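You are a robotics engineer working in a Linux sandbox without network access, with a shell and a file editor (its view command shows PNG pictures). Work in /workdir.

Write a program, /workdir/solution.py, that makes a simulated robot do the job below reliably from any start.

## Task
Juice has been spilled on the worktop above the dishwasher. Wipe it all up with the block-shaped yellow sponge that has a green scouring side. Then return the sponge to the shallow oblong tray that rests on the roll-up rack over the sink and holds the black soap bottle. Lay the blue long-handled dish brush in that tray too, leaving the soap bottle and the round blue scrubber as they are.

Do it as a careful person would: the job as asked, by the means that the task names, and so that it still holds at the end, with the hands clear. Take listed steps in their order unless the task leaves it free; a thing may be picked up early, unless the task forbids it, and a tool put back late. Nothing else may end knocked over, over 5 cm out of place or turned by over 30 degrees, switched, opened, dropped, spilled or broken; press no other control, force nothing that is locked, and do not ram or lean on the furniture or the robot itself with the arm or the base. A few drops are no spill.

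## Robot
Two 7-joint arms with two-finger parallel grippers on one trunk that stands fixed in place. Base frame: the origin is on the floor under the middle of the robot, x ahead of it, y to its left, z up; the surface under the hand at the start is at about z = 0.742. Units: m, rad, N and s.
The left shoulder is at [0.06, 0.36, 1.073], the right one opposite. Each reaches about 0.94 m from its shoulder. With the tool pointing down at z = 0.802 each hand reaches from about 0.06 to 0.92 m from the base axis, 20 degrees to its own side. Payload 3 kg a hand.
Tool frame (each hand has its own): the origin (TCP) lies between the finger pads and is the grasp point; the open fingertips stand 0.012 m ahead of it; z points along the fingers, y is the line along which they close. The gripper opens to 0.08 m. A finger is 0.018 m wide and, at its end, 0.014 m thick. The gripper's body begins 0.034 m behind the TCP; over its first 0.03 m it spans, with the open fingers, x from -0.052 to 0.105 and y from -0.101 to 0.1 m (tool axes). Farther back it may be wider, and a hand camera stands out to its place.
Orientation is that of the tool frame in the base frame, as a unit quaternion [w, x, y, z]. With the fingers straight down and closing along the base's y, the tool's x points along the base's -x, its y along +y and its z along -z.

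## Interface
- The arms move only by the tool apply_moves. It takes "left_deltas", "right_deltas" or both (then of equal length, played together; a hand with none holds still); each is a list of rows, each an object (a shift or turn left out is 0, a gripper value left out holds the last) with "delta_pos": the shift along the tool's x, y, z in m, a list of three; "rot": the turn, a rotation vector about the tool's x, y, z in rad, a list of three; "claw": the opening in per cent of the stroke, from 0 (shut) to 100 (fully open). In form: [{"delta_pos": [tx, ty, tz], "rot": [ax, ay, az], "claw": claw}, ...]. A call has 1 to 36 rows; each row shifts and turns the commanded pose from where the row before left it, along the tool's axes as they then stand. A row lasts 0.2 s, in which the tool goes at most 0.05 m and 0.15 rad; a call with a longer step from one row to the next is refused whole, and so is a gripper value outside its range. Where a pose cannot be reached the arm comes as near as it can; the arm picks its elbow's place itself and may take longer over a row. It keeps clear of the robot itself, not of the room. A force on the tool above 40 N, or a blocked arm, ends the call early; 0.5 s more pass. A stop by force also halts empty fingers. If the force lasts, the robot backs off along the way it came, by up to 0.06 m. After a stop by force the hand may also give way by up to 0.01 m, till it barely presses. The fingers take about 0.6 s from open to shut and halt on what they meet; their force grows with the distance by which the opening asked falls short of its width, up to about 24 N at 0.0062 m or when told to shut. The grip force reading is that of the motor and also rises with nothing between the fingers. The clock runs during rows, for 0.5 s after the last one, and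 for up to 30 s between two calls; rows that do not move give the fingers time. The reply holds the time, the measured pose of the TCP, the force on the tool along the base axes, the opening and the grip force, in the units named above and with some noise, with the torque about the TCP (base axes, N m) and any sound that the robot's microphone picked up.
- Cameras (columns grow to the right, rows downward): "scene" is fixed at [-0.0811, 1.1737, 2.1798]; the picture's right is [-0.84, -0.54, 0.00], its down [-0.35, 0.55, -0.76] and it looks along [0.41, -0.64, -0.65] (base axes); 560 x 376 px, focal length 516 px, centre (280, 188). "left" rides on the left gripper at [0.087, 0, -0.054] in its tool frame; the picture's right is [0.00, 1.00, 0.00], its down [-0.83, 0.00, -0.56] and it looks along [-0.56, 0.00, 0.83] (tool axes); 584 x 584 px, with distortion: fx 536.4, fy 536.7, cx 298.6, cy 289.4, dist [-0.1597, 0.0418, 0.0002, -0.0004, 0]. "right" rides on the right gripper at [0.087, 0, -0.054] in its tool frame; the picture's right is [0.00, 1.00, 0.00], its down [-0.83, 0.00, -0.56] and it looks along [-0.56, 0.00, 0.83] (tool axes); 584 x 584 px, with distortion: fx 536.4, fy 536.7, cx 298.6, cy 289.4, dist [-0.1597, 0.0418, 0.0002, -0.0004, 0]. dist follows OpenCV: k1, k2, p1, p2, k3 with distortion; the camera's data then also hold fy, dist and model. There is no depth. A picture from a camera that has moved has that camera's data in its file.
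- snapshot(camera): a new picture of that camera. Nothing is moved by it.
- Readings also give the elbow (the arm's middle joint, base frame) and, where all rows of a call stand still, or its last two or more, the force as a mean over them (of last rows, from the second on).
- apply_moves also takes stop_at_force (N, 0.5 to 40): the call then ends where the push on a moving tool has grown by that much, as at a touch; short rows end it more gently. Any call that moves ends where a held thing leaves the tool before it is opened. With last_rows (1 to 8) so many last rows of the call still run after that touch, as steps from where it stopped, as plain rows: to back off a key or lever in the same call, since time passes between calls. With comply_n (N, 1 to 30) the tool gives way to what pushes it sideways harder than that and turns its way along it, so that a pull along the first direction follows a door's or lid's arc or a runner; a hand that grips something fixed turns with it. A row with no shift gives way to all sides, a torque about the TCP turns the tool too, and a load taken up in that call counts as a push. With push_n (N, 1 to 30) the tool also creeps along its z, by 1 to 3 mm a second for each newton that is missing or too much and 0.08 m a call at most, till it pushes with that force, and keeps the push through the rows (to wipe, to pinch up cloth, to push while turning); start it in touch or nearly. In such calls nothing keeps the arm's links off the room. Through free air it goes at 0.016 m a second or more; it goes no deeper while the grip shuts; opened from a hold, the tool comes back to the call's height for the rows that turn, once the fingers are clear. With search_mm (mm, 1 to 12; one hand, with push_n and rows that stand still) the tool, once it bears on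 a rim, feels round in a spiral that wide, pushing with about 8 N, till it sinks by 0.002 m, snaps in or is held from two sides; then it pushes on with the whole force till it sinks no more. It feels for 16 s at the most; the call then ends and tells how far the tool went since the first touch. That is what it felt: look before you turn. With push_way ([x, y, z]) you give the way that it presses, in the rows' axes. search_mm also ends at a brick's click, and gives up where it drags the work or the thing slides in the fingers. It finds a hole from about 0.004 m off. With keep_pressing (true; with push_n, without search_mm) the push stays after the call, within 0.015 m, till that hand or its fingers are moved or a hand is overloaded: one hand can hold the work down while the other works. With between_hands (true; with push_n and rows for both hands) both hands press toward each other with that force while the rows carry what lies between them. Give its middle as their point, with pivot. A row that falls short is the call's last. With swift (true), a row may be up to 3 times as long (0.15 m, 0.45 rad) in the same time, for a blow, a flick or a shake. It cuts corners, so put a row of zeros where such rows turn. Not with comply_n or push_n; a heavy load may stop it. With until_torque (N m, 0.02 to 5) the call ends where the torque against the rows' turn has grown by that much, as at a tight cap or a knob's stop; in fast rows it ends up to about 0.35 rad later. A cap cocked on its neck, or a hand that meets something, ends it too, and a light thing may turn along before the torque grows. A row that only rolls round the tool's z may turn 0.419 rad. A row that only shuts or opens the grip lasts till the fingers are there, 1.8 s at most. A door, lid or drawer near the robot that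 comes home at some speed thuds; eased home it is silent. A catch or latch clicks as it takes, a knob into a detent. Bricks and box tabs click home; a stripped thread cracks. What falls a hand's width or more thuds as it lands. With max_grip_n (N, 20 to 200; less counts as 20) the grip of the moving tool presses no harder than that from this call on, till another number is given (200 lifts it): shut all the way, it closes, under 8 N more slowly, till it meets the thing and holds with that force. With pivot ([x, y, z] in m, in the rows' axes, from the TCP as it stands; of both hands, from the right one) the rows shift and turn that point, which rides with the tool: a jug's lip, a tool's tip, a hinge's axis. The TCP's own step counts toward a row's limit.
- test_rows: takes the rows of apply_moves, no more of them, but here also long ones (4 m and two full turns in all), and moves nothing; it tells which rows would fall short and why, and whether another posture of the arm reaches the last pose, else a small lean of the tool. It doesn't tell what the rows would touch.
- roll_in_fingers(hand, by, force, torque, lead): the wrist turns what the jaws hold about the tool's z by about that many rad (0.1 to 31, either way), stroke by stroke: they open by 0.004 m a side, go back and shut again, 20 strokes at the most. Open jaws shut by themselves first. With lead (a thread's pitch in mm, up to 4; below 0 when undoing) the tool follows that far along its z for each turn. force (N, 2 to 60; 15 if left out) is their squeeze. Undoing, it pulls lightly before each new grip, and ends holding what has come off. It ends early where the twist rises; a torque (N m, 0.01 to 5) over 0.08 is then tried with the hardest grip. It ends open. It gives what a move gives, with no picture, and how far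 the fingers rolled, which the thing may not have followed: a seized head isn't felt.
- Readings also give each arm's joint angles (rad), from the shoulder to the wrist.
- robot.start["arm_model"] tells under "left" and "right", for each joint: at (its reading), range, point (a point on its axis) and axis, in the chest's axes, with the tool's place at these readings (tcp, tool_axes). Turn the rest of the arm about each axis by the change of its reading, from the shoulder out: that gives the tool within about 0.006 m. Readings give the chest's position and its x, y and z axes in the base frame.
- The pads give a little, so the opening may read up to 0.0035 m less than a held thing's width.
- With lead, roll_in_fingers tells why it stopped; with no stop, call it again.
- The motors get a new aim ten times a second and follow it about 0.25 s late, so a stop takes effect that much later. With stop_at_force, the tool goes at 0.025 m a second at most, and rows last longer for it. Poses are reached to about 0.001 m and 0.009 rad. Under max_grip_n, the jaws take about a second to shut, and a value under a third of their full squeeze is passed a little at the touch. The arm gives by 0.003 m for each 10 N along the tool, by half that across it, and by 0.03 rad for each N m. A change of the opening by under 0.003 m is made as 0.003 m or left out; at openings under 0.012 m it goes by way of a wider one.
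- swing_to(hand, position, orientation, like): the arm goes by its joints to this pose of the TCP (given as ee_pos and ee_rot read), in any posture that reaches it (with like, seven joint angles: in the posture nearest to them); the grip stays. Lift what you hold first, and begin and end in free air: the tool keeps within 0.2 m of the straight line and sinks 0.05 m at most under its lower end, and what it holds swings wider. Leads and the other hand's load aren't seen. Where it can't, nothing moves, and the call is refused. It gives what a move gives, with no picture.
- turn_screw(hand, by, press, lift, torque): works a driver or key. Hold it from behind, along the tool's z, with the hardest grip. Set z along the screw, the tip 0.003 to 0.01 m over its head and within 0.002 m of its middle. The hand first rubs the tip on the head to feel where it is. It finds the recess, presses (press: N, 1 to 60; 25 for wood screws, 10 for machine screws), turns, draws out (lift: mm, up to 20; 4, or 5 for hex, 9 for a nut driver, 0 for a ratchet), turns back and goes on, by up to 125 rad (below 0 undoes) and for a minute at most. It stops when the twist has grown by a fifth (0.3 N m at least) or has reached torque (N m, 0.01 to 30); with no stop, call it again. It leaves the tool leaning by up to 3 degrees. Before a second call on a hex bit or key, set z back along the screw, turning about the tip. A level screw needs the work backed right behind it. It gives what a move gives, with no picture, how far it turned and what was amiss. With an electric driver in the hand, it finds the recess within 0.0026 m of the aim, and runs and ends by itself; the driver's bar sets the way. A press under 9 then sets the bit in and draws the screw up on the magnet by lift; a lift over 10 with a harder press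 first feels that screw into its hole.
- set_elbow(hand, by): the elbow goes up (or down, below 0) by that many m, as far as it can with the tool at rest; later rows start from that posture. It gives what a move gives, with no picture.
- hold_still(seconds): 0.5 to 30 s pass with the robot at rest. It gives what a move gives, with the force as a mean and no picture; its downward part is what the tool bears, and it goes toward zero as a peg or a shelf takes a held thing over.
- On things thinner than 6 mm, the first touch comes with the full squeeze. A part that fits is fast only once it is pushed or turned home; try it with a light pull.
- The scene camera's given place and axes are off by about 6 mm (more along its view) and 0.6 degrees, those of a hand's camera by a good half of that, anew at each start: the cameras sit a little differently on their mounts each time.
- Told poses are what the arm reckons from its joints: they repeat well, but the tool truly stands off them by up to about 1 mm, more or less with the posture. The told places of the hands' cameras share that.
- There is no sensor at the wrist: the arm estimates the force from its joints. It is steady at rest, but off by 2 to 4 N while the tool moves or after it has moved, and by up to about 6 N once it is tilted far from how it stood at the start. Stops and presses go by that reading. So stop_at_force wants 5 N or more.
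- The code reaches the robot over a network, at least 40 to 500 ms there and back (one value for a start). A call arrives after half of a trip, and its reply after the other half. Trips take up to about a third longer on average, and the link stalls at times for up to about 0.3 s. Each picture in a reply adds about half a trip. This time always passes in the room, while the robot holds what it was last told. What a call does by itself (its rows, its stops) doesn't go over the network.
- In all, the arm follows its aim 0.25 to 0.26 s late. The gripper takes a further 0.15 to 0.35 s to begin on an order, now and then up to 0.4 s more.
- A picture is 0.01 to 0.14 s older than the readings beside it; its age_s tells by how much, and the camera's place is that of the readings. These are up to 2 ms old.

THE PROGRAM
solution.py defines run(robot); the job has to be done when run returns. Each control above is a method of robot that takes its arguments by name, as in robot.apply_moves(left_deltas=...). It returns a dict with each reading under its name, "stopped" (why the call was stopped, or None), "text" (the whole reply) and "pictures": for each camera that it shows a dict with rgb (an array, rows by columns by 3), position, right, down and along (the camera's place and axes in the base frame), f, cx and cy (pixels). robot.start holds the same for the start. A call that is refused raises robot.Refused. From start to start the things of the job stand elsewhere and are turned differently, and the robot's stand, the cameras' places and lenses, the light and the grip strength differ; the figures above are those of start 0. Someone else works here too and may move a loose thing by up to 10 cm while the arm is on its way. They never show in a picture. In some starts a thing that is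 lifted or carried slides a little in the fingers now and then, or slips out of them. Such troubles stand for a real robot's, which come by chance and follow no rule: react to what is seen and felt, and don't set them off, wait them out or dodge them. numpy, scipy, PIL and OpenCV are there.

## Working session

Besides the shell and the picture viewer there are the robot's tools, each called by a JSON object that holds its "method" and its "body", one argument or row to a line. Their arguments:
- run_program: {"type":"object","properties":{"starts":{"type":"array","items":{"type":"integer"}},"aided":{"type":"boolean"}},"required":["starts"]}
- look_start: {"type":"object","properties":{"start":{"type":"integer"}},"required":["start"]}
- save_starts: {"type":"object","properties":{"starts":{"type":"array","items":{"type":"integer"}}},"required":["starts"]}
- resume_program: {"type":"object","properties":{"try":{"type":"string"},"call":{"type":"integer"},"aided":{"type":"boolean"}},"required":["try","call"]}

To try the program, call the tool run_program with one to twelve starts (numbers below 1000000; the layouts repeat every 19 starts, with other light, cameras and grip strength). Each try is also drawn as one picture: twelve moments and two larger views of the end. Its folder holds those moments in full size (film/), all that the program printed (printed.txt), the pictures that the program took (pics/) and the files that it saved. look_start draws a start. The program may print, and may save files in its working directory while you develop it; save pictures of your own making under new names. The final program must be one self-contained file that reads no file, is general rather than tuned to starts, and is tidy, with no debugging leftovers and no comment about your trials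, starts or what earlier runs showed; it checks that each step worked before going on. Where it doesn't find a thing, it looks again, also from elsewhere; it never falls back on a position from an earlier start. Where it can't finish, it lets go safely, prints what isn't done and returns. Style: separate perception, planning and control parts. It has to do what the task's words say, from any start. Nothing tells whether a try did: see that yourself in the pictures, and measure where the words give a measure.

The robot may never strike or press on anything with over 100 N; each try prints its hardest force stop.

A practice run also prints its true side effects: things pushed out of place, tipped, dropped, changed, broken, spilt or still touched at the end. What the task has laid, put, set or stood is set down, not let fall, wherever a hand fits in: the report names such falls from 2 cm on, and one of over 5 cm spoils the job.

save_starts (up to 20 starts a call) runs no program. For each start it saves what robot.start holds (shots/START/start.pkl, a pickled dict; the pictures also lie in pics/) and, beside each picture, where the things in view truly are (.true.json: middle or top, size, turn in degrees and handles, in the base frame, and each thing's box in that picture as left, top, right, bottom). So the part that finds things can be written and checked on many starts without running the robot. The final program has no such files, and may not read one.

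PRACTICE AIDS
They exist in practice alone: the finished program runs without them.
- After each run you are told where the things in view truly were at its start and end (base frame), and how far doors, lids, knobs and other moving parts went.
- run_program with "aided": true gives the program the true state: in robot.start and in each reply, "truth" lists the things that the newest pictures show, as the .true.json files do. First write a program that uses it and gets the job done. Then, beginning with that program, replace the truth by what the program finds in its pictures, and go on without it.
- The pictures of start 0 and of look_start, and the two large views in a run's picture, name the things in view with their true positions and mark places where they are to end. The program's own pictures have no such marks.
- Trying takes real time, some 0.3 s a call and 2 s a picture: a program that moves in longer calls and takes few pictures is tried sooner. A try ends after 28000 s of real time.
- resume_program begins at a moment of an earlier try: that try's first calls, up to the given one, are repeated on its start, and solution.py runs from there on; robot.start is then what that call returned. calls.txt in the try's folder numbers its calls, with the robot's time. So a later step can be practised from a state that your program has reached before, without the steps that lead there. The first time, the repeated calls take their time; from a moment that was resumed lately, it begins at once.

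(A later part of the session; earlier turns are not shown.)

```bash
cd /workdir; cat src/c_planning.py
```

```text
# ======================================================================================
# Planning
# ======================================================================================

HOVER = 0.09                # the hand looks at a thing from this far back before it takes it
RELEASE_OPENING = 0.074
TURN_PER_METRE = 3.0        # a turn by this angle takes as long as a shift by a metre
RELAY_COST = 1.5            # costs have no unit; 1 is about one thing done at the edge of what is safe


def shortfall(value, least, plenty):
    """A cost that grows from 0 at plenty to 1 at least, and is infinite below that."""
    return np.where(value < least, np.inf, np.clip((plenty - value) / (plenty - least), 0, 1) ** 2)


def gaps(poses, points, solids, limit):
    """For each pose and solid, the least distance of the carried points from it, up to the limit."""
    placed = transform(poses, points)
    low, high = placed.min(1), placed.max(1)
    result = np.full((len(poses), len(solids)), limit)
    for column, solid in enumerate(solids):
        rows = np.flatnonzero(((low < solid.high + limit) & (high > solid.low - limit)).all(1))
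        near = placed[rows]
        i, j = np.nonzero(((near > solid.low - limit) & (near < solid.high + limit)).all(2))
        np.minimum.at(result[:, column], rows[i], solid.distance(near[i, j]))
    return result


def least_gap(poses, points, solids, limit):
    return gaps(poses, points, solids, limit).min(1, initial=limit)


def crowding(tools, opening, solids):
    """The cost of bringing the hand into each of these poses among the solids."""
    gap = np.minimum(*(least_gap(backed_off(tools, back), hand_skin(opening), solids, 0.012) for back in (0, HOVER)))
    return shortfall(gap, 0.003, 0.012)


class Reach:
    """Where one arm can hold its hand, and the way that it takes between poses."""

    def __init__(self, start, hand):
        model = start["arm_model"][hand]
        joints, tool_axes = np.array(model["point"]), np.array(model["tool_axes"])
        self.shoulder = start["chest position"] + joints[0] @ np.array(start["chest axes"])
        self.span = np.linalg.norm(joints[3] - joints[1]) + np.linalg.norm(joints[4] - joints[3])
        to_wrist = tool_axes @ (joints[5] - model["tcp"])
        self.wrist_back, self.wrist_out = -to_wrist[2], np.hypot(*to_wrist[:2])
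        twists = -np.sign(tool_axes[2] @ model["axis"][6]) * np.array(model["range"][6])
        self.mid_twist, self.max_twist = twists.mean(), np.ptp(twists) / 2
        outward = np.sign(self.shoulder[1])
        self.parking = make_pose(self.shoulder + [0.36, 0.08 * outward, 0.12], FINGERS_DOWN)

    def azimuth(self, point):
        return np.arctan2(point[1] - self.shoulder[1], point[0] - self.shoulder[0])

    def posture(self, tools):
        """The length that the arm has to spare, and the twist of its last joint."""
        to_shoulder = np.einsum("...i,...ij->...j", self.shoulder - tools[..., :3, 3], tools[..., :3, :3])
        x, y, z = np.moveaxis(to_shoulder, -1, 0)
        slack = self.span - np.hypot(np.hypot(x, y) - self.wrist_out, z + self.wrist_back)
        return slack, wrapped(np.arctan2(y, x), self.mid_twist)

    def strain(self, tools):
        """The cost of holding the hand in each of these poses."""
        slack, twist = self.posture(tools)
        spare_twist = self.max_twist - np.abs(twist - self.mid_twist)
        return shortfall(slack, 0.012, 0.05) + shortfall(spare_twist, 0.2, 0.6) + 0.1 * np.abs(twist)

    def work_strain(self, tools):
        """The same for poses that the hand has to enter and leave."""
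        return np.maximum(self.strain(tools), self.strain(backed_off(tools, HOVER)))

    def passable(self, tools):
        slack, twist = self.posture(tools)
        return slack.min() > 0.005 and np.abs(twist - self.mid_twist).max() < self.max_twist - 0.08

    def coordinates(self, tool):
        """Position, tilt and yaw, the yaw counted the way round that the wrist can turn."""
        w, x, y, z = np.roll(Rotation.from_matrix(tool[:3, :3] @ FINGERS_DOWN).as_quat(), 1)
        yaw = wrapped(2 * np.arctan2(z, w), self.azimuth(tool[:3, 3]) + self.posture(tool)[1])
        tilt = Rotation.from_matrix(turn("z", -yaw) @ tool[:3, :3] @ FINGERS_DOWN).as_rotvec()
        return np.array([*tool[:3, 3], *tilt, yaw])

    def sweep(self, waypoints, step):
        """Poses at most a step apart along the waypoints; each inner waypoint comes twice."""
        keys = [self.coordinates(waypoint) for waypoint in waypoints]
        samples = []
        for start, end in zip(keys, keys[1:]):
            change = end - start
            length = max(np.linalg.norm(change[:3]), np.linalg.norm(change[3:]) / TURN_PER_METRE)
            samples.extend(np.linspace(start, end, int(length / step) + 2))
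        samples = np.array(samples)
        poses = np.tile(np.eye(4), (len(samples), 1, 1))
        rotations = Rotation.from_rotvec(samples[:, 6:] * UP) * Rotation.from_rotvec(samples[:, 3:6])
        poses[:, :3, :3], poses[:, :3, 3] = rotations.as_matrix() @ FINGERS_DOWN, samples[:, :3]
        return poses


@dataclass
class Grasp:
    pose: np.ndarray        # of the tool, in the thing's frame
    closure: float          # the opening to ask for
    cost: float


def sponge_grasps(attitude):
    """Across its width, squeezed just enough to wipe with it."""
    _, half_width, top = (SPONGE.corners @ attitude.T).max(0)
    for (depth, depth_cost), along, yaw, lean, roll in itertools.product(
            ((0.007, 0.0), (0.003, 0.3)), (0.0, -0.015, 0.015), (0.0, np.pi), np.arange(-2, 3) * 0.15, (0.0, -0.1, 0.1)):
        pose = make_pose(rotation=attitude.T) @ make_pose((along, 0, top - depth), hand_rotation(yaw, lean, roll))
        yield Grasp(pose, 1.3 * half_width, depth_cost + 40 * abs(along) + 1.5 * abs(lean) + 8 * abs(roll))


def brush_grasps(attitude):
    """By the round handle, best at its neck, or else by the head."""
    sites = [((0.045, 0, 0.052), 0.0, 0.45), ((0.07, 0, 0.05), 0.4, 0.45), ((0.1, 0, 0.043), 1.2, 0.45)]
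    if attitude[2, 2] > 0.9:
        sites.append(((0.004, 0, 0.047), 1.0, 0.15))
    for (point, cost, max_roll), (yaw, yaw_cost), lean, roll in itertools.product(
            sites, ((0.0, 0.0), (np.pi, 0.3)), np.arange(-6, 7) * 0.15, np.arange(-3, 4) * 0.15):
        if abs(roll) < max_roll + 0.01:
            pose = make_pose(point, attitude.T @ hand_rotation(yaw, lean, roll))
            yield Grasp(pose, 0.0, cost + yaw_cost + 1.5 * abs(lean) + 2.0 * abs(roll))


def grasps_for(shape, attitude):
    """The grasps at which the hand's body stays off the thing itself."""
    grasps = list((sponge_grasps if shape is SPONGE else brush_grasps)(attitude))
    from_thing = np.linalg.inv([grasp.pose for grasp in grasps])
    room = least_gap(from_thing, shape.skin, HAND_BODY, 0.01)
    return [grasp for grasp, gap in zip(grasps, room) if gap > 0.004]


@dataclass
class Places:
    """Poses in which a thing might be set down, and what speaks against each."""
    poses: np.ndarray
    costs: np.ndarray

    def cheapest(self, count):
        order = np.argsort(self.costs)[:count]
        order = order[np.isfinite(self.costs[order])]
        return Places(self.poses[order], self.costs[order])


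@dataclass
class Plan:
    shape: Shape
    hand: str
    grasp: Grasp
    goal: np.ndarray
    cost: float
    strokes: list = field(default_factory=list)     # poses of the sponge to wipe through on the way


def resting_poses(shape, attitude, cores, yaws, support_z):
    """The shape at rest over each of these points in each of these yaws."""
    poses = np.repeat([shape.resting(np.zeros(2), turn("z", yaw) @ attitude, support_z) for yaw in yaws], len(cores), 0)
    poses[:, :2, 3] += np.tile(cores, (len(yaws), 1))
    return poses


class Planner:
    """Chooses viewpoints, grasps, places and routes from what is known of the kitchen."""

    def __init__(self, kitchen, reaches):
        self.kitchen, self.reaches = kitchen, reaches

    # ---- routes and viewpoints

    def obstacles(self, hand, but=None):
        """What the hand has to avoid, with the other hand parked."""
        parked = [solid.at(reach.parking) for other, reach in self.reaches.items() if other != hand for solid in HAND_BODY]
        return self.kitchen.obstacles(but) + parked

    def first_clear(self, hand, routes, skins, solids, margin):
        """The first route that comes no nearer to anything than the margin, or than its own ends are."""
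        reach = self.reaches[hand]
        for route in routes:
            poses = reach.sweep(route, 0.015)
            if reach.passable(poses) and all(
                    (gap >= np.minimum(gap[0], gap[-1]) - 0.004).all()
                    for gap in (gaps(poses, skin, solids, margin) for skin in skins)):
                return route
        return None

    @staticmethod
    def detours(start, goal, rises, pulls):
        """Routes that rise, draw back toward the robot, cross over, and do the reverse."""
        pairs = sorted(itertools.product(pulls, pulls), key=lambda pair: np.linalg.norm(pair, axis=1).sum())
        for (start_rise, goal_rise), (start_pull, goal_pull) in itertools.product(rises, pairs):
            up, over = shifted(start, start_rise * UP), shifted(goal, goal_rise * UP)
            inner = [up, shifted(up, start_pull), shifted(over, goal_pull), over]
            yield [start, *(pose for before, pose in zip([start, *inner], inner)
                            if not np.allclose(pose, before) and not np.allclose(pose, goal)), goal]

    def free_route(self, hand, start, goal):
        """Waypoints for the empty hand, or None."""
        heights = np.array([start[2, 3], goal[2, 3]])
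        rises = [(0.0, 0.0)] + [heights.max() + extra - heights for extra in (0.0, 0.06, 0.15)]
        routes = self.detours(start, goal, rises, [-pull * AHEAD for pull in (0.0, 0.08, 0.18)])
        return self.first_clear(hand, routes, [hand_skin(STROKE)], self.obstacles(hand), 0.034)

    def carry_route(self, hand, shape, hold, start, goal):
        """Waypoints that keep a held thing low and over the worktop, or None; hold is its pose in the tool frame."""
        bottoms = np.array([shape.bottom(tool @ hold) for tool in (start, goal)])
        levels = self.kitchen.worktop_z + np.array([0.03, 0.047, 0.06, 0.08, 0.135])
        rises = [level - bottoms for level in levels if level > bottoms[1] + 0.014]
        pulls = [(0.0, 0.0, 0.0), (-0.06, 0.0, 0.0), (-0.12, -0.015, 0.0), (-0.12, 0.015, 0.0), (-0.2, 0.0, 0.0)]
        core = transform(hold, shape.core)
        front = min(self.kitchen.front_x, transform(start, core)[0], transform(goal, core)[0]) - 0.001
        routes = (route for route in self.detours(start, goal, rises, pulls)
                  if transform(np.array(route), core)[:, 0].min() > front)
        skins = [transform(hold, shape.skin), hand_skin(RELEASE_OPENING)]
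        return self.first_clear(hand, routes, skins, self.obstacles(hand, but=shape), 0.016)

    def viewpoints(self, hand, target, distance):
        """Up to two poses in which the hand's camera looks at the target from different sides."""
        reach, solids, poses = self.reaches[hand], self.obstacles(hand), []
        for side in (-1, 1):
            for farther, lean, spread in itertools.product((0.0, 0.06, 0.12), (0.0, -0.25, 0.2, 0.4), (0.4, 0.2)):
                rotation = hand_rotation(reach.azimuth(target) + side * spread, lean)
                pose = make_pose(target - rotation @ (CAMERA_AT + (distance + farther) * CAMERA_ALONG), rotation)
                if (pose[0, 3] > 0.32 and reach.strain(pose) < 0.3
                        and least_gap(pose[None], hand_skin(STROKE), solids, 0.05)[0] >= 0.04):
                    poses.append(pose)
                    break
        return poses

    # ---- places

    def tray_places(self, shape, attitude, solids, corner_liking=2.0):
        """Places on the tray's floor, by the room that they leave all round and their nearness to a front corner."""
        cores = plane_grid(np.zeros(3), TRAY_FLOOR_HALF - 0.02, 0.003).reshape(-1, 3)[:, :2]
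        skews = (0.0,) if shape is SPONGE else np.arange(-6, 7) * 0.04
        ways = np.arange(4) * np.pi / 2 if shape is SPONGE else (0.0, np.pi)
        poses, rooms = [], []
        for way, skew in itertools.product(ways, skews):
            outline = ((shape.corners - shape.core) @ (turn("z", way + skew) @ attitude).T)[:, :2]
            room = (TRAY_FLOOR_HALF - np.maximum(cores + outline.max(0), -cores - outline.min(0))).min(1)
            poses.append(resting_poses(shape, attitude, cores[room > 0], [way + skew], 0.0))
            rooms.append(room[room > 0])
        poses, room = np.concatenate(poses), np.concatenate(rooms)
        for skin, count in ((shape.skin[::16], 3000), (shape.skin, 300)):
            room = np.minimum(room, least_gap(self.kitchen.tray @ poses, skin, solids, 0.016))
            along, across, _ = transform(poses, shape.core).T
            costs = 2 * shortfall(room, 0.001, 0.016) + corner_liking * (TRAY_FLOOR_HALF.sum() + along - np.abs(across))
            keep = np.argsort(costs)[:count]
            poses, room, costs = poses[keep], room[keep], costs[keep]
        return Places(self.kitchen.tray @ poses, costs).cheapest(len(costs))

    def final_places(self, shape, attitude):
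        """Places in the tray; the sponge leaves room for a brush that is still to come."""
        kitchen = self.kitchen
        solids = kitchen.tray_contents() + kitchen.loose_solids(but=shape)
        if shape is SPONGE and not kitchen.in_tray(BRUSH):
            kept = self.tray_places(BRUSH, BRUSH.attitudes[0], kitchen.tray_contents(), corner_liking=60.0)
            solids += [solid for pose in kept.poses[:1] for solid in BRUSH.solids(pose)]
        return self.tray_places(shape, attitude, solids)

    def worktop_places(self, shape, attitude, juice_room):
        """Places on the open worktop, away from where juice was seen."""
        kitchen = self.kitchen
        cores = plane_grid(*kitchen.worktop_area(), 0.03).reshape(-1, 3)[:, :2]
        poses = resting_poses(shape, attitude, cores, np.arange(12) * np.pi / 6, kitchen.worktop_z)
        poses = poses[transform(poses, shape.corners)[..., 0].min(1) > kitchen.front_x]
        skin = shape.skin[::4]
        costs = (shortfall(least_gap(poses, skin, kitchen.fixtures()[1:], 0.05), 0.02, 0.05)
                 + 2 * shortfall(least_gap(poses, skin, kitchen.loose_solids(but=shape), 0.11), 0.04, 0.11))
        if len(kitchen.juice):
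            wet = Solid(*(kitchen.juice[::3] + offset for offset in ((0.002, 0, -0.1), (0, 0.002, 0.1), (0, 0, 0.1), (0, 0, -0.1))))
            costs += shortfall(least_gap(poses, skin, [wet], juice_room + 0.03), juice_room, juice_room + 0.03)
        return Places(poses, costs).cheapest(len(poses))

    # ---- picking and placing

    def pick_costs(self, shape, grasps):
        """The cost of each grasp of the thing as it lies, a row for each hand."""
        tools = self.kitchen.things[shape] @ np.array([grasp.pose for grasp in grasps])
        costs = np.array([grasp.cost for grasp in grasps]) + crowding(tools, STROKE, self.kitchen.obstacles(but=shape))
        return np.array([costs + self.reaches[hand].work_strain(tools) for hand in HANDS])

    def pairings(self, shape, grasps, pick_costs, places):
        """Plans that pair a hand and a grasp with a place, roughly the cheapest first; routes are not checked."""
        usable = np.flatnonzero(np.isfinite(pick_costs).any(0))
        tools = places.poses[:, None] @ np.array([grasp.pose for grasp in grasps])[usable]
        costs = np.array([picks[usable] + places.costs[:, None] + self.reaches[hand].work_strain(tools)
                          for hand, picks in zip(HANDS, pick_costs)])
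        order = np.argsort(costs, axis=None)[:min(np.isfinite(costs).sum(), 6000)]
        solids = self.kitchen.obstacles(but=shape)
        for first in range(0, len(order), 600):
            hands, spots, holds = np.unravel_index(order[first:first + 600], costs.shape)
            totals = costs[hands, spots, holds] + crowding(tools[spots, holds], RELEASE_OPENING, solids)
            for i in np.argsort(totals)[:np.isfinite(totals).sum()]:
                yield Plan(shape, HANDS[hands[i]], grasps[usable[holds[i]]], places.poses[spots[i]], totals[i])

    def first_routable(self, plans, start):
        """The first plan by which its thing can be carried from the start, or None."""
        tried = []
        for plan in plans:
            key = plan.hand, id(plan.grasp)
            if tried.count(key) < 2:
                tried.append(key)
                hold = np.linalg.inv(plan.grasp.pose)
                if self.carry_route(plan.hand, plan.shape, hold, start @ plan.grasp.pose, plan.goal @ plan.grasp.pose):
                    return plan
            if len(tried) > 30:
                break
        return None

    def relay_places(self, shape, attitude, grasps, final_places, origin, juice_room):
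        """Places on the worktop, by the way there and by how well a hand gets the thing from them into the tray."""
        places = self.worktop_places(shape, attitude, juice_room)
        free_picks = np.tile([grasp.cost for grasp in grasps], (len(HANDS), 1))
        onward = np.full(len(places.costs), 10.0)
        finishes = {}
        for plan in itertools.islice(self.pairings(shape, grasps, free_picks, final_places), 600):
            finishes.setdefault((plan.hand, id(plan.grasp)), plan)
        for plan in finishes.values():
            strain = self.reaches[plan.hand].work_strain(places.poses @ plan.grasp.pose)
            onward = np.minimum(onward, plan.cost + strain + 1.5 * self.travel(places.poses, plan.goal))
        return Places(places.poses, places.costs + onward + self.travel(places.poses, origin)).cheapest(400)

    @staticmethod
    def travel(poses, other):
        """A small cost for the way from each pose to another."""
        turned = np.arccos(np.clip(poses[:, :3, 0] @ other[:3, 0], -1, 1))
        return np.linalg.norm(poses[:, :3, 3] - other[:3, 3], axis=1) + 0.05 * turned

    def choices(self, shape):
        pose = self.kitchen.things[shape]
        attitude = shape.attitude(pose)
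        grasps = grasps_for(shape, attitude)
        return pose, attitude, grasps, self.pick_costs(shape, grasps)

    def toward_tray(self, shape):
        """The next move of a thing: into the tray, or to where a hand can take it there; None if there is none."""
        pose, attitude, grasps, picks = self.choices(shape)
        finals = self.final_places(shape, attitude)
        from_here = Places(finals.poses, finals.costs + self.travel(finals.poses, pose))
        direct = self.first_routable(self.pairings(shape, grasps, picks, from_here), pose)
        relays = self.relay_places(shape, attitude, grasps, finals, pose, 0.015)
        relays.costs += RELAY_COST
        bound = direct.cost if direct else np.inf
        cheaper = itertools.takewhile(lambda plan: plan.cost < bound, self.pairings(shape, grasps, picks, relays))
        return self.first_routable(cheaper, pose) or direct

    def out_of_the_way(self, shape):
        """A move of a thing to well away from the juice and the other thing, or None."""
        pose, attitude, grasps, picks = self.choices(shape)
        places = self.relay_places(shape, attitude, grasps, self.final_places(shape, attitude), pose, 0.1)
        return self.first_routable(self.pairings(shape, grasps, picks, places), pose)

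    def nearest_rest(self, hand, shape, hold, tool):
        """A route on which a held thing gets to the open worktop, or None."""
        places = self.worktop_places(shape, shape.attitude(tool @ hold), 0.015)
        tools = places.poses @ np.linalg.inv(hold)
        places.costs += self.reaches[hand].work_strain(tools) + 10 * self.travel(places.poses, tool @ hold)
        routes = (self.carry_route(hand, shape, hold, tool, pose @ np.linalg.inv(hold)) for pose in places.cheapest(8).poses)
        return next(filter(None, routes), None)

    # ---- wiping

    def strokes(self, juice, attitude, yaw, sense):
        """Poses of the sponge that sweep it broadside over all the juice, lane by lane and along the middle."""
        overlap, overshoot = 0.025, 0.04
        local = juice[:, :2] @ turn("z", yaw)[:2, :2]
        (left, near), (right, far) = local.min(0), local.max(0)
        middle, spread = (left + right) / 2, max((right - left) / 2 + overlap - SPONGE_HALF[0], 0.008)
        lanes = [*np.linspace(middle - spread, middle + spread, int(2 * spread / 0.05) + 2), middle]
        ends = (near - overshoot, far + overshoot)[::sense]
        return [SPONGE.resting(turn("z", yaw)[:2, :2] @ (lane, end), turn("z", yaw) @ attitude, self.kitchen.worktop_z)
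                for lane in lanes for end in ends]

    def wiping(self, juice):
        """A plan to take the sponge, wipe over the juice and set the sponge down beside it, or None."""
        kitchen = self.kitchen
        pose, attitude, grasps, picks = self.choices(SPONGE)
        solids = kitchen.obstacles(but=SPONGE)[1:]
        options = []
        for index in np.argsort(picks, axis=None)[:12]:
            row, column = np.unravel_index(index, picks.shape)
            if picks[row, column] > 1.5:
                break
            reach, grasp = self.reaches[HANDS[row]], grasps[column]
            skin = np.vstack([hand_skin(RELEASE_OPENING), transform(np.linalg.inv(grasp.pose), SPONGE.skin)])
            for yaw in np.arange(12) * np.pi / 6:
                strokes = self.strokes(juice, attitude, yaw, 1)
                tools = reach.sweep([stroke @ grasp.pose for stroke in strokes], 0.04)
                to_edge = transform(np.array(strokes), SPONGE.corners)[..., 0].min() - kitchen.front_x
                cost = (picks[row, column] + reach.strain(tools).max() + shortfall(to_edge, -0.04, 0.01)
                        + 2 * shortfall(least_gap(tools, skin, solids, 0.04).min(), 0.008, 0.04))
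                options.append((cost, row, column, yaw))
        finals = self.final_places(SPONGE, attitude)
        for cost, row, column, yaw in sorted(option for option in options if np.isfinite(option[0]))[:8]:
            strokes = min((self.strokes(juice, attitude, yaw, sense) for sense in (1, -1)),
                          key=lambda strokes: distance_between(strokes[0], pose))
            only = np.full(picks.shape, np.inf)
            only[row, column] = cost
            rests = self.relay_places(SPONGE, attitude, grasps, finals, strokes[-1], 0.015)
            plan = self.first_routable(self.pairings(SPONGE, grasps, only, rests), strokes[-1])
            if plan and self.first_routable([Plan(SPONGE, plan.hand, plan.grasp, strokes[0], cost)], pose):
                plan.strokes = strokes
                return plan
        return None
```

```bash
cd /workdir; cat src/d_control.py src/e_job.py; cat dev/log.py
```

```text
# ======================================================================================
# Control
# ======================================================================================

FAST, STEADY, CAREFUL, CREEPING = 0.045, 0.025, 0.012, 0.002        # metres a row
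MAX_ROWS = 36
TOUCH_FORCE = 6.0
WIPING_FORCE = 6.0


class Setback(Exception):
    """A step did not go as planned; it may work from a fresh look."""


def rows_through(poses):
    rows = []
    for pose, following in zip(poses, poses[1:]):
        step = np.linalg.inv(pose) @ following
        rows.append({"delta_pos": step[:3, 3].tolist(), "rot": Rotation.from_matrix(step[:3, :3]).as_rotvec().tolist()})
    return rows


class Arm:
    """One arm with its gripper and camera."""

    def __init__(self, robot, hand):
        self.robot, self.hand = robot, hand
        self.reading = robot.start
        self.reach = Reach(robot.start, hand)
        self.camera = HandCamera(hand)
        self.load = None        # the shape that it holds
        self.hold = None        # and that shape's pose in the tool frame

    @property
    def pose(self):
        return tool_pose(self.reading, self.hand)

    @property
    def opening(self):
        return self.reading[f"{self.hand}_gripper_width"]

    @property
    def grip_force(self):
        return self.reading[f"{self.hand}_grip_force"]

    def look(self):
        return self.camera.view(self.robot.snapshot(camera=self.hand), self.pose, self.opening)

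    def play(self, rows, **options):
        """Play rows; returns why they were stopped, or None."""
        for first in range(0, len(rows), MAX_ROWS):
            try:
                self.reading = self.robot.apply_moves(**{f"{self.hand}_deltas": rows[first:first + MAX_ROWS]}, **options)
            except self.robot.Refused as refusal:
                raise Setback(f"a move was refused ({refusal})") from refusal
            if self.reading["stopped"]:
                return self.reading["stopped"]
        return None

    def is_at(self, pose, tolerance=0.004):
        return distance_between(self.pose, pose) < tolerance and angle_between(self.pose, pose) < 8 * tolerance

    def move(self, waypoints, step, **options):
        """Go through the waypoints and check the arrival."""
        for _ in range(2):
            stopped = self.play(rows_through(self.reach.sweep([self.pose, *waypoints], step)) + [{}], **options)
            if stopped:
                raise Setback(f"the {self.hand} arm was stopped ({stopped})")
            if self.is_at(waypoints[-1]):
                return
            if not self.is_at(waypoints[-1], 0.03):
                break
            waypoints = waypoints[-1:]
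        raise Setback(f"the {self.hand} arm fell short")

    def lower(self, expected_drop):
        """Go down until something bears the hand; returns whether anything did.

        The force reading drifts while the arm moves, so a touch well above the expected height is tried again.
        """
        floor = shifted(self.pose, -(expected_drop + 0.012) * UP)
        for _ in range(4):
            before = self.pose[2, 3]
            rows = rows_through(self.reach.sweep([self.pose, floor], CREEPING))
            if not self.play(rows, stop_at_force=TOUCH_FORCE):
                return False
            if self.pose[2, 3] - floor[2, 3] < 0.016 or before - self.pose[2, 3] < 0.003:
                break
        return True

    def rub(self, shifts):
        """Slide by each of these level shifts in turn while pressing down."""
        to_tool = self.pose[:3, :3].T
        pressing = {"push_n": WIPING_FORCE, "push_way": (to_tool @ -UP).tolist()}
        for shift in shifts:
            count = int(np.linalg.norm(shift) / CAREFUL) + 1
            stopped = self.play([{}] + [{"delta_pos": (to_tool @ shift / count).tolist()}] * count, **pressing)
            if stopped:
                raise Setback(f"wiping was stopped ({stopped})")

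    def set_opening(self, opening):
        self.play([{"claw": 100 * opening / STROKE}])
        self.play([{}])

    def grips_something(self):
        return self.opening > 0.005 and self.grip_force > 2.0


# ======================================================================================
# The job
# ======================================================================================

CLOSE_VIEW, WIDE_VIEW = 0.3, 0.45       # distances from which the hands look
SET_DOWN_FROM = 0.016


class Stuck(Exception):
    """The job cannot be carried on."""


class Job:
    def __init__(self, robot):
        self.robot = robot
        self.kitchen = Kitchen()
        self.arms = {hand: Arm(robot, hand) for hand in HANDS}
        self.planner = Planner(self.kitchen, {hand: arm.reach for hand, arm in self.arms.items()})
        self.heights = []       # measurements of the worktop's height

    # ---- getting about

    def travel(self, arm, goal):
        if not arm.is_at(goal):
            route = self.planner.free_route(arm.hand, arm.pose, goal)
            if route is None:
                raise Setback(f"no clear way for the {arm.hand} hand")
            arm.move(route[1:], FAST)

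    def use(self, hand):
        """The arm, once the other one is out of its way."""
        for other in self.arms.values():
            if other.hand != hand:
                self.travel(other, other.reach.parking)
        return self.arms[hand]

    # ---- looking

    def look_at(self, target, distance):
        """Views of a point from two sides, by the hand that is best placed for it."""
        def remoteness(hand):
            arm = self.arms[hand]
            return np.linalg.norm(target - arm.reach.shoulder) + 0.15 * arm.is_at(arm.reach.parking)

        options = [(hand, self.planner.viewpoints(hand, target, distance)) for hand in sorted(HANDS, key=remoteness)]
        hand, poses = max(options, key=lambda option: len(option[1]))
        arm, views = self.use(hand), []
        for pose in sorted(poses, key=lambda pose: distance_between(pose, arm.pose) + 0.1 * angle_between(pose, arm.pose)):
            self.travel(arm, pose)
            views.append(arm.look())
        return views

    def search_points(self):
        """Points whose wide views together cover the worktop and the rack."""
        kitchen = self.kitchen
        return [np.array([kitchen.front_x + ahead, kitchen.sink_y + aside, kitchen.worktop_z])
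                for ahead, aside in ((0.22, 0.3), (0.25, 0.02), (0.25, 0.55), (0.4, 0.25), (0.15, -0.2), (0.05, 0.3))]

    def without_scrubber(self, views):
        for view in views:
            view.hide(SCRUBBER.outlines(self.kitchen.scrubber), 8)
        return views

    def note_height(self, height):
        self.heights.append(height)
        self.kitchen.worktop_z = float(np.median(self.heights))

    def start_views(self):
        start = self.robot.start
        return [View(start["pictures"]["scene"]), *(arm.camera.view(start, arm.pose, arm.opening) for arm in self.arms.values())]

    def lookouts(self):
        """Views from high up and near the robot, for when nothing is known yet."""
        for hand, yaw, lean in itertools.product(("right", "left"), (0.0, 0.6, -0.6), (0.2, -0.1)):
            arm = self.use(hand)
            self.travel(arm, make_pose(arm.reach.shoulder * [1, 0.5, 1] + [0.42, 0, 0.2], hand_rotation(yaw, lean)))
            yield [arm.look()]

    def find_tray(self, start_views):
        """Find the scrubber roughly, then look at the tray around it."""
        kitchen = self.kitchen
        for views in itertools.chain([start_views], self.lookouts()):
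            rough = spot(SCRUBBER, views, kitchen.floor_z, lambda point: 0.4 < point[0] < 1.2 and abs(point[1]) < 0.6)
            if rough:
                kitchen.scrubber, kitchen.tray = rough.pose, make_pose(rough.pose[:3, 3])
                if self.measure_tray():
                    return
        raise Stuck("the tray was not found")

    def measure_tray(self):
        """Measure the tray and what stands in it; returns whether that worked."""
        kitchen = self.kitchen
        for distance in (0.36, 0.44):
            views = self.look_at(transform(kitchen.tray, -0.04 * AHEAD), distance)
            scrubber = measure(SCRUBBER, views, kitchen.floor_z, lambda point: kitchen.tray_overhang(point) < 0.1)
            if scrubber is None or scrubber.match < FAIR_MATCH[SCRUBBER]:
                continue
            self.note_height(transform(scrubber.pose, SCRUBBER.core)[2] - SCRUBBER.core[2] - TRAY_FLOOR_ABOVE_WORKTOP)
            scrubber = settle(SCRUBBER, views, scrubber, kitchen.floor_z)
            tray = find_tray(views, scrubber.pose[:3, 3], kitchen.floor_z)
            if tray.match > 0.08:
                kitchen.scrubber, kitchen.tray = scrubber.pose, tray.pose
                kitchen.bottle = find_bottle(views, tray.pose)
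                return True
        return False

    def locate(self, shape):
        """Measure a thing where it was last seen; where it is not there, search for it."""
        kitchen = self.kitchen
        last = kitchen.things.pop(shape, None)
        target = None if last is None else transform(last, shape.middle)
        lookouts = self.search_points() if last is None else [target, *self.search_points()]
        for _ in range(14):
            if target is None:
                if not lookouts:
                    break
                views = self.without_scrubber(self.look_at(lookouts.pop(0), WIDE_VIEW))
                rough = spot(shape, views, kitchen.worktop_z, kitchen.within_bounds)
                target = rough and transform(rough.pose, shape.middle)
                continue
            target[2] = kitchen.support_z(target) + 0.02
            views = self.without_scrubber(self.look_at(target, CLOSE_VIEW))
            sighting = measure(shape, views, kitchen.support_z(target), kitchen.within_bounds)
            if sighting is None or sighting.match < 0.4:
                target = None
                continue
            middle = transform(sighting.pose, shape.middle)
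            if np.linalg.norm((middle - target)[:2]) > 0.06:
                target = middle
            elif sighting.match < FAIR_MATCH[shape]:
                target = None
            else:
                support_z = kitchen.support_z(transform(sighting.pose, shape.core))
                kitchen.things[shape] = settle(shape, views, sighting, support_z).pose
                return sighting
        raise Stuck(f"the {shape.name} was not found")

    def survey(self):
        kitchen = self.kitchen
        start_views = self.start_views()
        self.find_tray(start_views)
        views = []
        for point in self.search_points():
            pair = self.without_scrubber(self.look_at(point, WIDE_VIEW))
            views += pair
            kitchen.juice = find_juice(pair, kitchen.worktop_area(), 1e-4)
            if len(kitchen.juice):
                break
        else:
            raise Stuck("no juice was found on the worktop")
        kitchen.towel_stand = find_towel_stand(views + start_views[:1], kitchen.worktop_area())
        for shape in (BRUSH, SPONGE):
            rough = spot(shape, views, kitchen.worktop_z, kitchen.within_bounds)
            if rough:
                kitchen.things[shape] = rough.pose
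        self.locate(BRUSH)
        self.note_height(self.locate(SPONGE).pose[2, 3] - SPONGE_HALF[2])

    def juice_left(self):
        """The juice that two close views show in and around the spill."""
        kitchen = self.kitchen
        low, high = kitchen.juice.min(0), kitchen.juice.max(0)
        middle = np.array([*(low + high)[:2] / 2, kitchen.worktop_z])
        half = (high - low)[:2] / 2 + 0.07
        half[0] = min(half[0], middle[0] - kitchen.front_x + 0.02)
        views = self.look_at(middle, CLOSE_VIEW)
        if not views:
            raise Setback("the spill could not be looked at")
        for view in views:
            view.hide([corners for shape, pose in kitchen.things.items() for corners in shape.outlines(pose)], 12)
        return find_juice(views, (middle, half), 1.5e-5)

    # ---- handling

    def take(self, plan):
        """Close in on the thing, checking at each stage that it still lies there, and grip it."""
        shape, grasp, things = plan.shape, plan.grasp, self.kitchen.things
        arm = self.use(plan.hand)
        self.travel(arm, backed_off(things[shape] @ grasp.pose, HOVER))
        for back, tolerance in ((0.035, 0.025), (0.0, 0.012), (None, 0.015)):
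            sighting = fit(shape, self.without_scrubber([arm.look()]), things[shape], SLIDE_AND_TURN, stiffness=0.2)
            moved = np.linalg.norm(transform(sighting.pose - things[shape], grasp.pose[:3, 3]))
            if sighting.match < 0.5 or moved > tolerance or angle_between(sighting.pose, things[shape]) > 0.2:
                raise Setback(f"the {shape.name} is not where it was")
            if back is not None:
                things[shape] = sighting.pose
                arm.move([backed_off(things[shape] @ grasp.pose, back)], CAREFUL, **({} if back else {"stop_at_force": 10}))
        arm.set_opening(grasp.closure)
        if not arm.grips_something():
            raise Setback(f"the fingers missed the {shape.name}")
        arm.load, arm.hold = shape, np.linalg.inv(grasp.pose)
        self.seen_hold = self.hold_as_seen(arm, arm.hold)

    def hold_as_seen(self, arm, guess):
        """The held thing's pose in the tool frame, as the hand's camera shows it."""
        view, tool = arm.look(), arm.pose
        sighting = fit(arm.load, [view], tool @ guess, BETWEEN_PADS, axes=tool[:3, :3], stiffness=0.2)
        if sighting.match < 0.4 or not arm.grips_something():
            raise Setback(f"the {arm.load.name} has left the fingers")
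        return np.linalg.inv(tool) @ sighting.pose

    def check_hold(self, arm):
        """Follow a slide of the held thing in the fingers; returns whether there was one."""
        seen = self.hold_as_seen(arm, self.seen_hold)
        slid = arm.load.displacement(seen, self.seen_hold) > 0.005
        if slid:
            arm.hold, self.seen_hold = seen @ np.linalg.inv(self.seen_hold) @ arm.hold, seen
        return slid

    def carry(self, arm, goal):
        """Bring the held thing to rest at the goal, without letting go."""
        shape, route = arm.load, None
        for _ in range(12):
            if route is None:
                route = self.planner.carry_route(arm.hand, shape, arm.hold, arm.pose, goal @ np.linalg.inv(arm.hold))
                if route is None:
                    raise Setback(f"no clear way to carry the {shape.name}")
                route = [*route[1:-1], shifted(route[-1], SET_DOWN_FROM * UP)]
            arm.move([route.pop(0)], STEADY)
            if self.check_hold(arm):
                route = None
            elif not route:
                if not arm.lower(SET_DOWN_FROM):
                    raise Setback(f"the {shape.name} met nothing to rest on")
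                return
        raise Setback(f"the {shape.name} keeps sliding in the fingers")

    def release(self, arm):
        if arm.load:
            self.kitchen.things[arm.load] = arm.pose @ arm.hold
            arm.load = None
        if arm.opening < RELEASE_OPENING - 0.002:
            arm.set_opening(RELEASE_OPENING)
        arm.move([backed_off(arm.pose, 0.03), backed_off(arm.pose, HOVER)], STEADY)
        arm.set_opening(STROKE)

    def carry_out(self, plan):
        arm = self.arms[plan.hand]
        self.take(plan)
        if plan.strokes:
            self.carry(arm, plan.strokes[0])
            arm.rub(np.diff([stroke[:3, 3] for stroke in plan.strokes], axis=0))
            self.check_hold(arm)
        self.carry(arm, plan.goal)
        self.release(arm)
        self.locate(plan.shape)

    def let_go(self):
        """Set down whatever is still held, as near as is safe, and lift the hands clear."""
        for arm in self.arms.values():
            if arm.load and arm.grips_something():
                try:
                    rest = self.planner.nearest_rest(arm.hand, arm.load, arm.hold, arm.pose)
                    if rest:
                        arm.move([*rest[1:-1], shifted(rest[-1], SET_DOWN_FROM * UP)], STEADY)
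                except Setback as setback:
                    print(f"while setting down: {setback}")
                if arm.grips_something():
                    arm.lower(max(arm.load.bottom(arm.pose @ arm.hold) - self.kitchen.worktop_z, 0.0) + 0.02)
            if arm.load or arm.pose[2, 3] < self.kitchen.worktop_z + HOVER:
                self.release(arm)

    def persist(self, step, tries):
        """Repeat a step until it reports success; after a setback, let go and look afresh."""
        stale = False
        for _ in range(tries):
            try:
                if stale:
                    self.let_go()
                    for shape in list(self.kitchen.things):
                        self.locate(shape)
                    stale = False
                if step():
                    return
            except Setback as setback:
                print(f"trying again: {setback}")
                stale = True
        raise Stuck("too many attempts failed")

    # ---- the steps

    def wipe_up(self):
        remaining = self.kitchen.juice

        def step():
            nonlocal remaining
            plan = self.planner.wiping(remaining) or self.planner.out_of_the_way(BRUSH)
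            if plan is None:
                raise Stuck("there is no safe way to wipe")
            self.carry_out(plan)
            if plan.strokes:
                remaining = self.juice_left()
            return len(remaining) == 0

        self.persist(step, 10)

    def put_in_tray(self, shape):
        other = BRUSH if shape is SPONGE else SPONGE

        def step():
            if not self.kitchen.in_tray(shape):
                plan = self.planner.toward_tray(shape) or self.planner.out_of_the_way(other)
                if plan is None:
                    raise Stuck(f"there is no safe way to move the {shape.name}")
                self.carry_out(plan)
            return self.kitchen.in_tray(shape)

        self.persist(step, 12)

    def park(self):
        for arm in self.arms.values():
            self.travel(arm, arm.reach.parking)


def run(robot):
    job = Job(robot)
    job.survey()
    job.wipe_up()
    job.put_in_tray(SPONGE)
    job.put_in_tray(BRUSH)
    job.park()


# ---------------- dev logging (not part of the final program)
import time as _time, pickle as _pickle
np.set_printoptions(precision=3, suppress=True, linewidth=200)
_S = {"t": 0.0, "truth": {}, "n": 0}
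def _log(*a): print("%6.1f" % _S["t"], *a)
def _note(r):
    _S["t"] = r.get("time_s", _S["t"])
    t = r.get("truth")
    if t:
        for x in (t["things"] if isinstance(t, dict) else t): _S["truth"][x["name"]] = x
def _err(shape, pose):
    x = _S["truth"].get(shape.name)
    s = "at %s yaw %.0f tilt %.0f bottom %.4f" % (transform(pose, shape.core), np.degrees(heading(pose)), np.degrees(np.arccos(min(1, pose[2, 2]))), shape.bottom(pose))
    if x:
        c = transform(pose, np.array([0.082, 0, 0.025]) if shape is BRUSH else np.zeros(3))
        s += " ERR %s yaw %.1f" % (np.round((c - x["centre"]) * 1e3, 1), (np.degrees(heading(pose)) - x.get("yaw", 92) + 90) % 180 - 90)
    return s
_play = Arm.play
def _p(self, rows, **o):
    r = _play(self, rows, **o); _note(self.reading); R = self.reading; h = self.hand
    _log("   mv", h[0], len(rows), {k: v for k, v in o.items() if k != "push_way"} or "", R[h + "_ee_pos"], "F", R[h + "_force"], "w", R[h + "_gripper_width"], R[h + "_grip_force"], (r or "")[:150])
    return r
Arm.play = _p
_view = HandCamera.view
def _l(self, reply, tool, opening):
    v = _view(self, reply, tool, opening); _note(reply); _S["n"] += 1
    _pickle.dump((reply["pictures"][self.hand], tool, opening, self.errors, self.hand, reply.get("truth")), open("v%02d.pkl" % _S["n"], "wb")); _log("   look", self.hand[0], "v%02d" % _S["n"])
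    return v
HandCamera.view = _l
_fit = fit
_depth = [0]
def _wrap(name):
    f = globals()[name]
    def g(shape, *a, **k):
        _depth[0] += 1
        try: r = f(shape, *a, **k)
        finally: _depth[0] -= 1
        if _depth[0] == 0: _log(" ", name, shape.name, "none" if r is None else "m %.2f %s" % (r.match, _err(shape, r.pose)))
        return r
    globals()[name] = g
for _n in ("fit", "spot", "measure", "settle"): _wrap(_n)
def _wrapj(name, show):
    f = getattr(Job, name)
    def g(self, *a):
        if name == "carry_out":
            p = a[0]; G = p.grasp.pose
            _log("PLAN", p.shape.name, p.hand, "site", G[:3, 3], "tilt/yaw", self.arms[p.hand].reach.coordinates(self.kitchen.things[p.shape] @ G)[[3, 4, 6]], "goal", p.goal[:3, 3], "%.0f" % np.degrees(heading(p.goal)), "cost %.1f" % p.cost, "strokes", len(p.strokes))
        r = f(self, *a)
        if show: _log(name.upper(), show(self, r))
        return r
    setattr(Job, name, g)
_wrapj("carry_out", None)
_wrapj("measure_tray", lambda j, r: (r, j.kitchen.tray[:3, 3], round(np.degrees(heading(j.kitchen.tray)), 1), j.kitchen.scrubber[:3, 3], j.kitchen.bottle, j.heights))
_wrapj("survey", lambda j, r: (np.array(j.heights), j.kitchen.towel_stand, len(j.kitchen.juice) * 0.04, j.kitchen.juice.min(0), j.kitchen.juice.max(0)))
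_wrapj("juice_left", lambda j, r: (len(r) * 0.04, r.mean(0) if len(r) else None))
_wrapj("check_hold", lambda j, r: r)
```

```bash
cd /workdir; cat dev/e5.py; grep -v "look\|  fit\|measure\|settle" runs/011_start0/printed.txt | cut -c1-190 | tail -120 | head -150
```

```text
def run(robot):
    job = Job(robot); arm = job.arms["left"]
    job.use("left")
    def brush():
        x = _S["truth"]["dish brush"]; a = np.radians(x["yaw"]) + np.pi
        return np.array(x["centre"]), a
    _note(robot.start)
    home = make_pose([0.64, 0.18, 0.915], turn("z", 0.0))
    variants = {"neck_soft": ((0.047, 0, 0.05), 0.012), "head_soft": ((0.004, 0, 0.046), 0.044), "band_full": ((0.07, 0, 0.048), 0.0)}
    far = True
    for i, name in enumerate(["neck_soft"] * 7 + ["head_soft"] * 5 + ["band_full"] * 5):
        site, closure = variants[name]
        c, a = brush()
        if c[2] < 0.937: print("toppled"); break
        P = make_pose([*(c[:2] - 0.082 * np.array([np.cos(a), np.sin(a)])), 0.915], turn("z", a))
        G = make_pose(site, hand_rotation(0)); T = P @ G
        if distance_between(T, arm.pose) > 0.006:
            arm.play([{"claw": 100}] + rows_through(arm.reach.sweep([arm.pose, shifted(arm.pose, [0, 0, max(0.001, 1.02 - arm.pose[2, 3])]), backed_off(T, 0.05), T], FAST)) + [{}])
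        arm.play([{"claw": closure / 0.0008}, {}, {}]); g = arm.grip_force; w = arm.opening
        H = home @ G
        s = arm.play(rows_through(arm.reach.sweep([arm.pose, shifted(T, 0.05 * UP), shifted(H, [-0.04, -0.03, 0.05]), shifted(H, 0.05 * UP), H], STEADY)) + [{}])
        b = brush()
        print("CYCLE", i, name, w, g, "end", arm.opening, arm.grip_force, b[0], round(np.degrees(wrapped(b[1]))), (s or "")[:60])
        arm.play([{"claw": min(100, closure / 0.0008 + 35)}])
        if s: arm.play([{}] * 5); arm.look()
CYCLE 0 neck_soft 0.0147 9.7 end 0.0147 9.5 [0.722 0.18  0.94 ] 0 
CYCLE 1 neck_soft 0.0147 9.7 end 0.0147 9.5 [0.722 0.18  0.94 ] 0 
CYCLE 2 neck_soft 0.0147 9.4 end 0.0147 9.2 [0.722 0.18  0.94 ] 0 
CYCLE 3 neck_soft 0.0147 9.2 end 0.0124 0.1 [0.793 0.207 0.941] 15 stopped in row 6 (left hand): the held thing left the tool; 
CYCLE 4 neck_soft 0.0147 8.9 end 0.0147 11.3 [0.723 0.18  0.94 ] 0 
CYCLE 5 neck_soft 0.0147 9.6 end 0.0147 9.4 [0.722 0.179 0.94 ] 0 
CYCLE 6 neck_soft 0.0147 9.2 end 0.0108 0.2 [0.706 0.158 0.945] -2 stopped in row 6 (left hand): the held thing left the tool; 
CYCLE 7 head_soft 0.0476 13.9 end 0.0476 14.1 [0.722 0.18  0.94 ] 0 
CYCLE 8 head_soft 0.0476 13.9 end 0.0476 13.9 [0.723 0.179 0.941] 0 
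CYCLE 9 head_soft 0.0476 13.8 end 0.0476 13.8 [0.724 0.179 0.941] -1 
CYCLE 10 head_soft 0.0476 13.9 end 0.0476 14.2 [0.725 0.18  0.94 ] 0 
CYCLE 11 head_soft 0.0476 13.5 end 0.0476 14.0 [0.725 0.18  0.941] 0 
CYCLE 12 band_full 0.0143 24.0 end 0.0141 24.2 [0.723 0.18  0.943] 0 
CYCLE 13 band_full 0.0143 23.9 end 0.0143 24.4 [0.725 0.18  0.94 ] 0 
CYCLE 14 band_full 0.0143 24.3 end 0.0143 23.6 [0.725 0.179 0.94 ] 0 
CYCLE 15 band_full 0.0143 23.9 end 0.0 17.1 [0.724 0.145 0.94 ] -17 stopped in row 7 (left hand): the held thing left the tool; 
CYCLE 16 band_full 0.0143 23.8 end 0.0142 24.0 [0.722 0.18  0.94 ] 0 
```

```bash
cd /workdir; ls runs/011_start0 runs/011_start0/film | head -80; cat dev/t_plan.py; cat dev/mont.py
```

```text
runs/011_start0:
calls.txt
film
film.png
pics
printed.txt
solution.py
v01.pkl
v02.pkl
v03.pkl

runs/011_start0/film:
00_0s.png
01_12s.png
02_27s.png
03_39s.png
04_51s.png
05_63s.png
06_76s.png
07_87s.png
08_100s.png
09_112s.png
10_126s.png
11_136s.png
import sys,time; sys.path.insert(0,'dev')
from sheet import load,truth
exec(open('src/a_geometry.py').read()+open('src/b_perception.py').read()+open('src/c_planning.py').read())
np.set_printoptions(precision=3,suppress=True)
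def world(s):
    d=load(s); t={x['name']:x for x in truth(s)}
    sp=np.array(t['sponge']['centre']); off=sp-[0.58,0.35,0.929]
    br=t['dish brush']; ya=np.radians(br['yaw'])+np.pi; head=np.array(br['centre'])-0.082*np.array([np.cos(ya),np.sin(ya),0])
    k=Kitchen(); k.tray=make_pose(off+[0.757,-0.153,0.932],turn('z',0.03)); k.scrubber=make_pose(off+[0.778,-0.138,0.932],turn('z',np.radians(-78)))
    k.bottle=off+[0.892,-0.16,0.932]; k.towel_stand=off+[0.866,0.562,0.915]
    g=plane_grid(off+[0.524,0.165,0.915],(0.044,0.054),0.002).reshape(-1,3); k.juice=g[(((g-off-[0.524,0.165,0.915])[:,:2]/[0.044,0.054])**2).sum(1)<1]
    k.things={SPONGE:make_pose(sp,turn('z',np.radians(92))),BRUSH:BRUSH.resting(head[:2],turn('z',ya),0.915)}
    return k,Planner(k,{h:Reach(d,h) for h in HANDS}),off
def desc(P,k,p):
    if p is None: return 'NONE'
    G=p.grasp.pose; st=k.things[p.shape] if not p.strokes else p.strokes[-1]
    r=P.carry_route(p.hand,p.shape,np.linalg.inv(G),st@G,p.goal@G)
    c=P.reaches[p.hand].coordinates(k.things[p.shape]@G)
    intray=k.tray_overhang(p.goal[:3,3])<0
    g=transform(np.linalg.inv(k.tray),p.goal[:3,3])[:2] if intray else p.goal[:2,3]
    return '%s %s site %s tilt %s yaw %.1f -> %s %s %.0f cost %.1f lvl %.3f n%d'%(p.shape.name[:6],p.hand[0],G[[0,2],3],c[3:5].round(2),c[6],'TRAY' if intray else 'top',g,np.degrees(heading(p.goal)),p.cost,p.shape.bottom(r[1]@np.linalg.inv(G))-0.915,len(r))
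def simulate(k,P,verbose=True):
    out=[]; t0=time.time()
    p=P.wiping(k.juice)
    if p is None:
        p=P.out_of_the_way(BRUSH); out.append('aside '+desc(P,k,p))
        if p is None: return False,out
        k.things[BRUSH]=p.goal; p=P.wiping(k.juice)
    out.append('wipe '+desc(P,k,p)+(' wyaw %.0f n%d'%(np.degrees(heading(p.strokes[0])),len(p.strokes)) if p else '')+' %.1fs'%(time.time()-t0))
    if p is None: return False,out
    k.things[SPONGE]=p.goal
    for sh in (SPONGE,BRUSH):
        for i in range(4):
            t0=time.time(); p=P.toward_tray(sh); out.append(desc(P,k,p)+' %.1fs'%(time.time()-t0))
            if p is None: return False,out
            k.things[sh]=p.goal
            if k.in_tray(sh): break
        else: return False,out
    return True,out
if __name__=='__main__':
    for s in map(int,sys.argv[1:]):
        k,P,off=world(s); ok,out=simulate(k,P); print(s,ok); print('\n'.join('   '+o for o in out))
import sys,cv2,numpy as np
def mont(files,out,cols=4,size=None):
    ims=[]
    for f in files:
        im=cv2.imread(f)
        if size: im=cv2.resize(im,(size,int(size*im.shape[0]/im.shape[1])),interpolation=cv2.INTER_AREA)
        cv2.putText(im,f.split('/')[-1][:-4],(4,16),0,0.5,(0,0,255),1)
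        ims.append(im)
    H=max(i.shape[0] for i in ims); W=max(i.shape[1] for i in ims)
    rows=(len(ims)+cols-1)//cols
    M=np.zeros((rows*H,cols*W,3),np.uint8)
    for k,i in enumerate(ims): M[k//cols*H:k//cols*H+i.shape[0],k%cols*W:k%cols*W+i.shape[1]]=i
    cv2.imwrite(out,M)
if __name__=='__main__':
    mont(sys.argv[3:],'/workdir/out/m.png',int(sys.argv[1]),int(sys.argv[2]))
```

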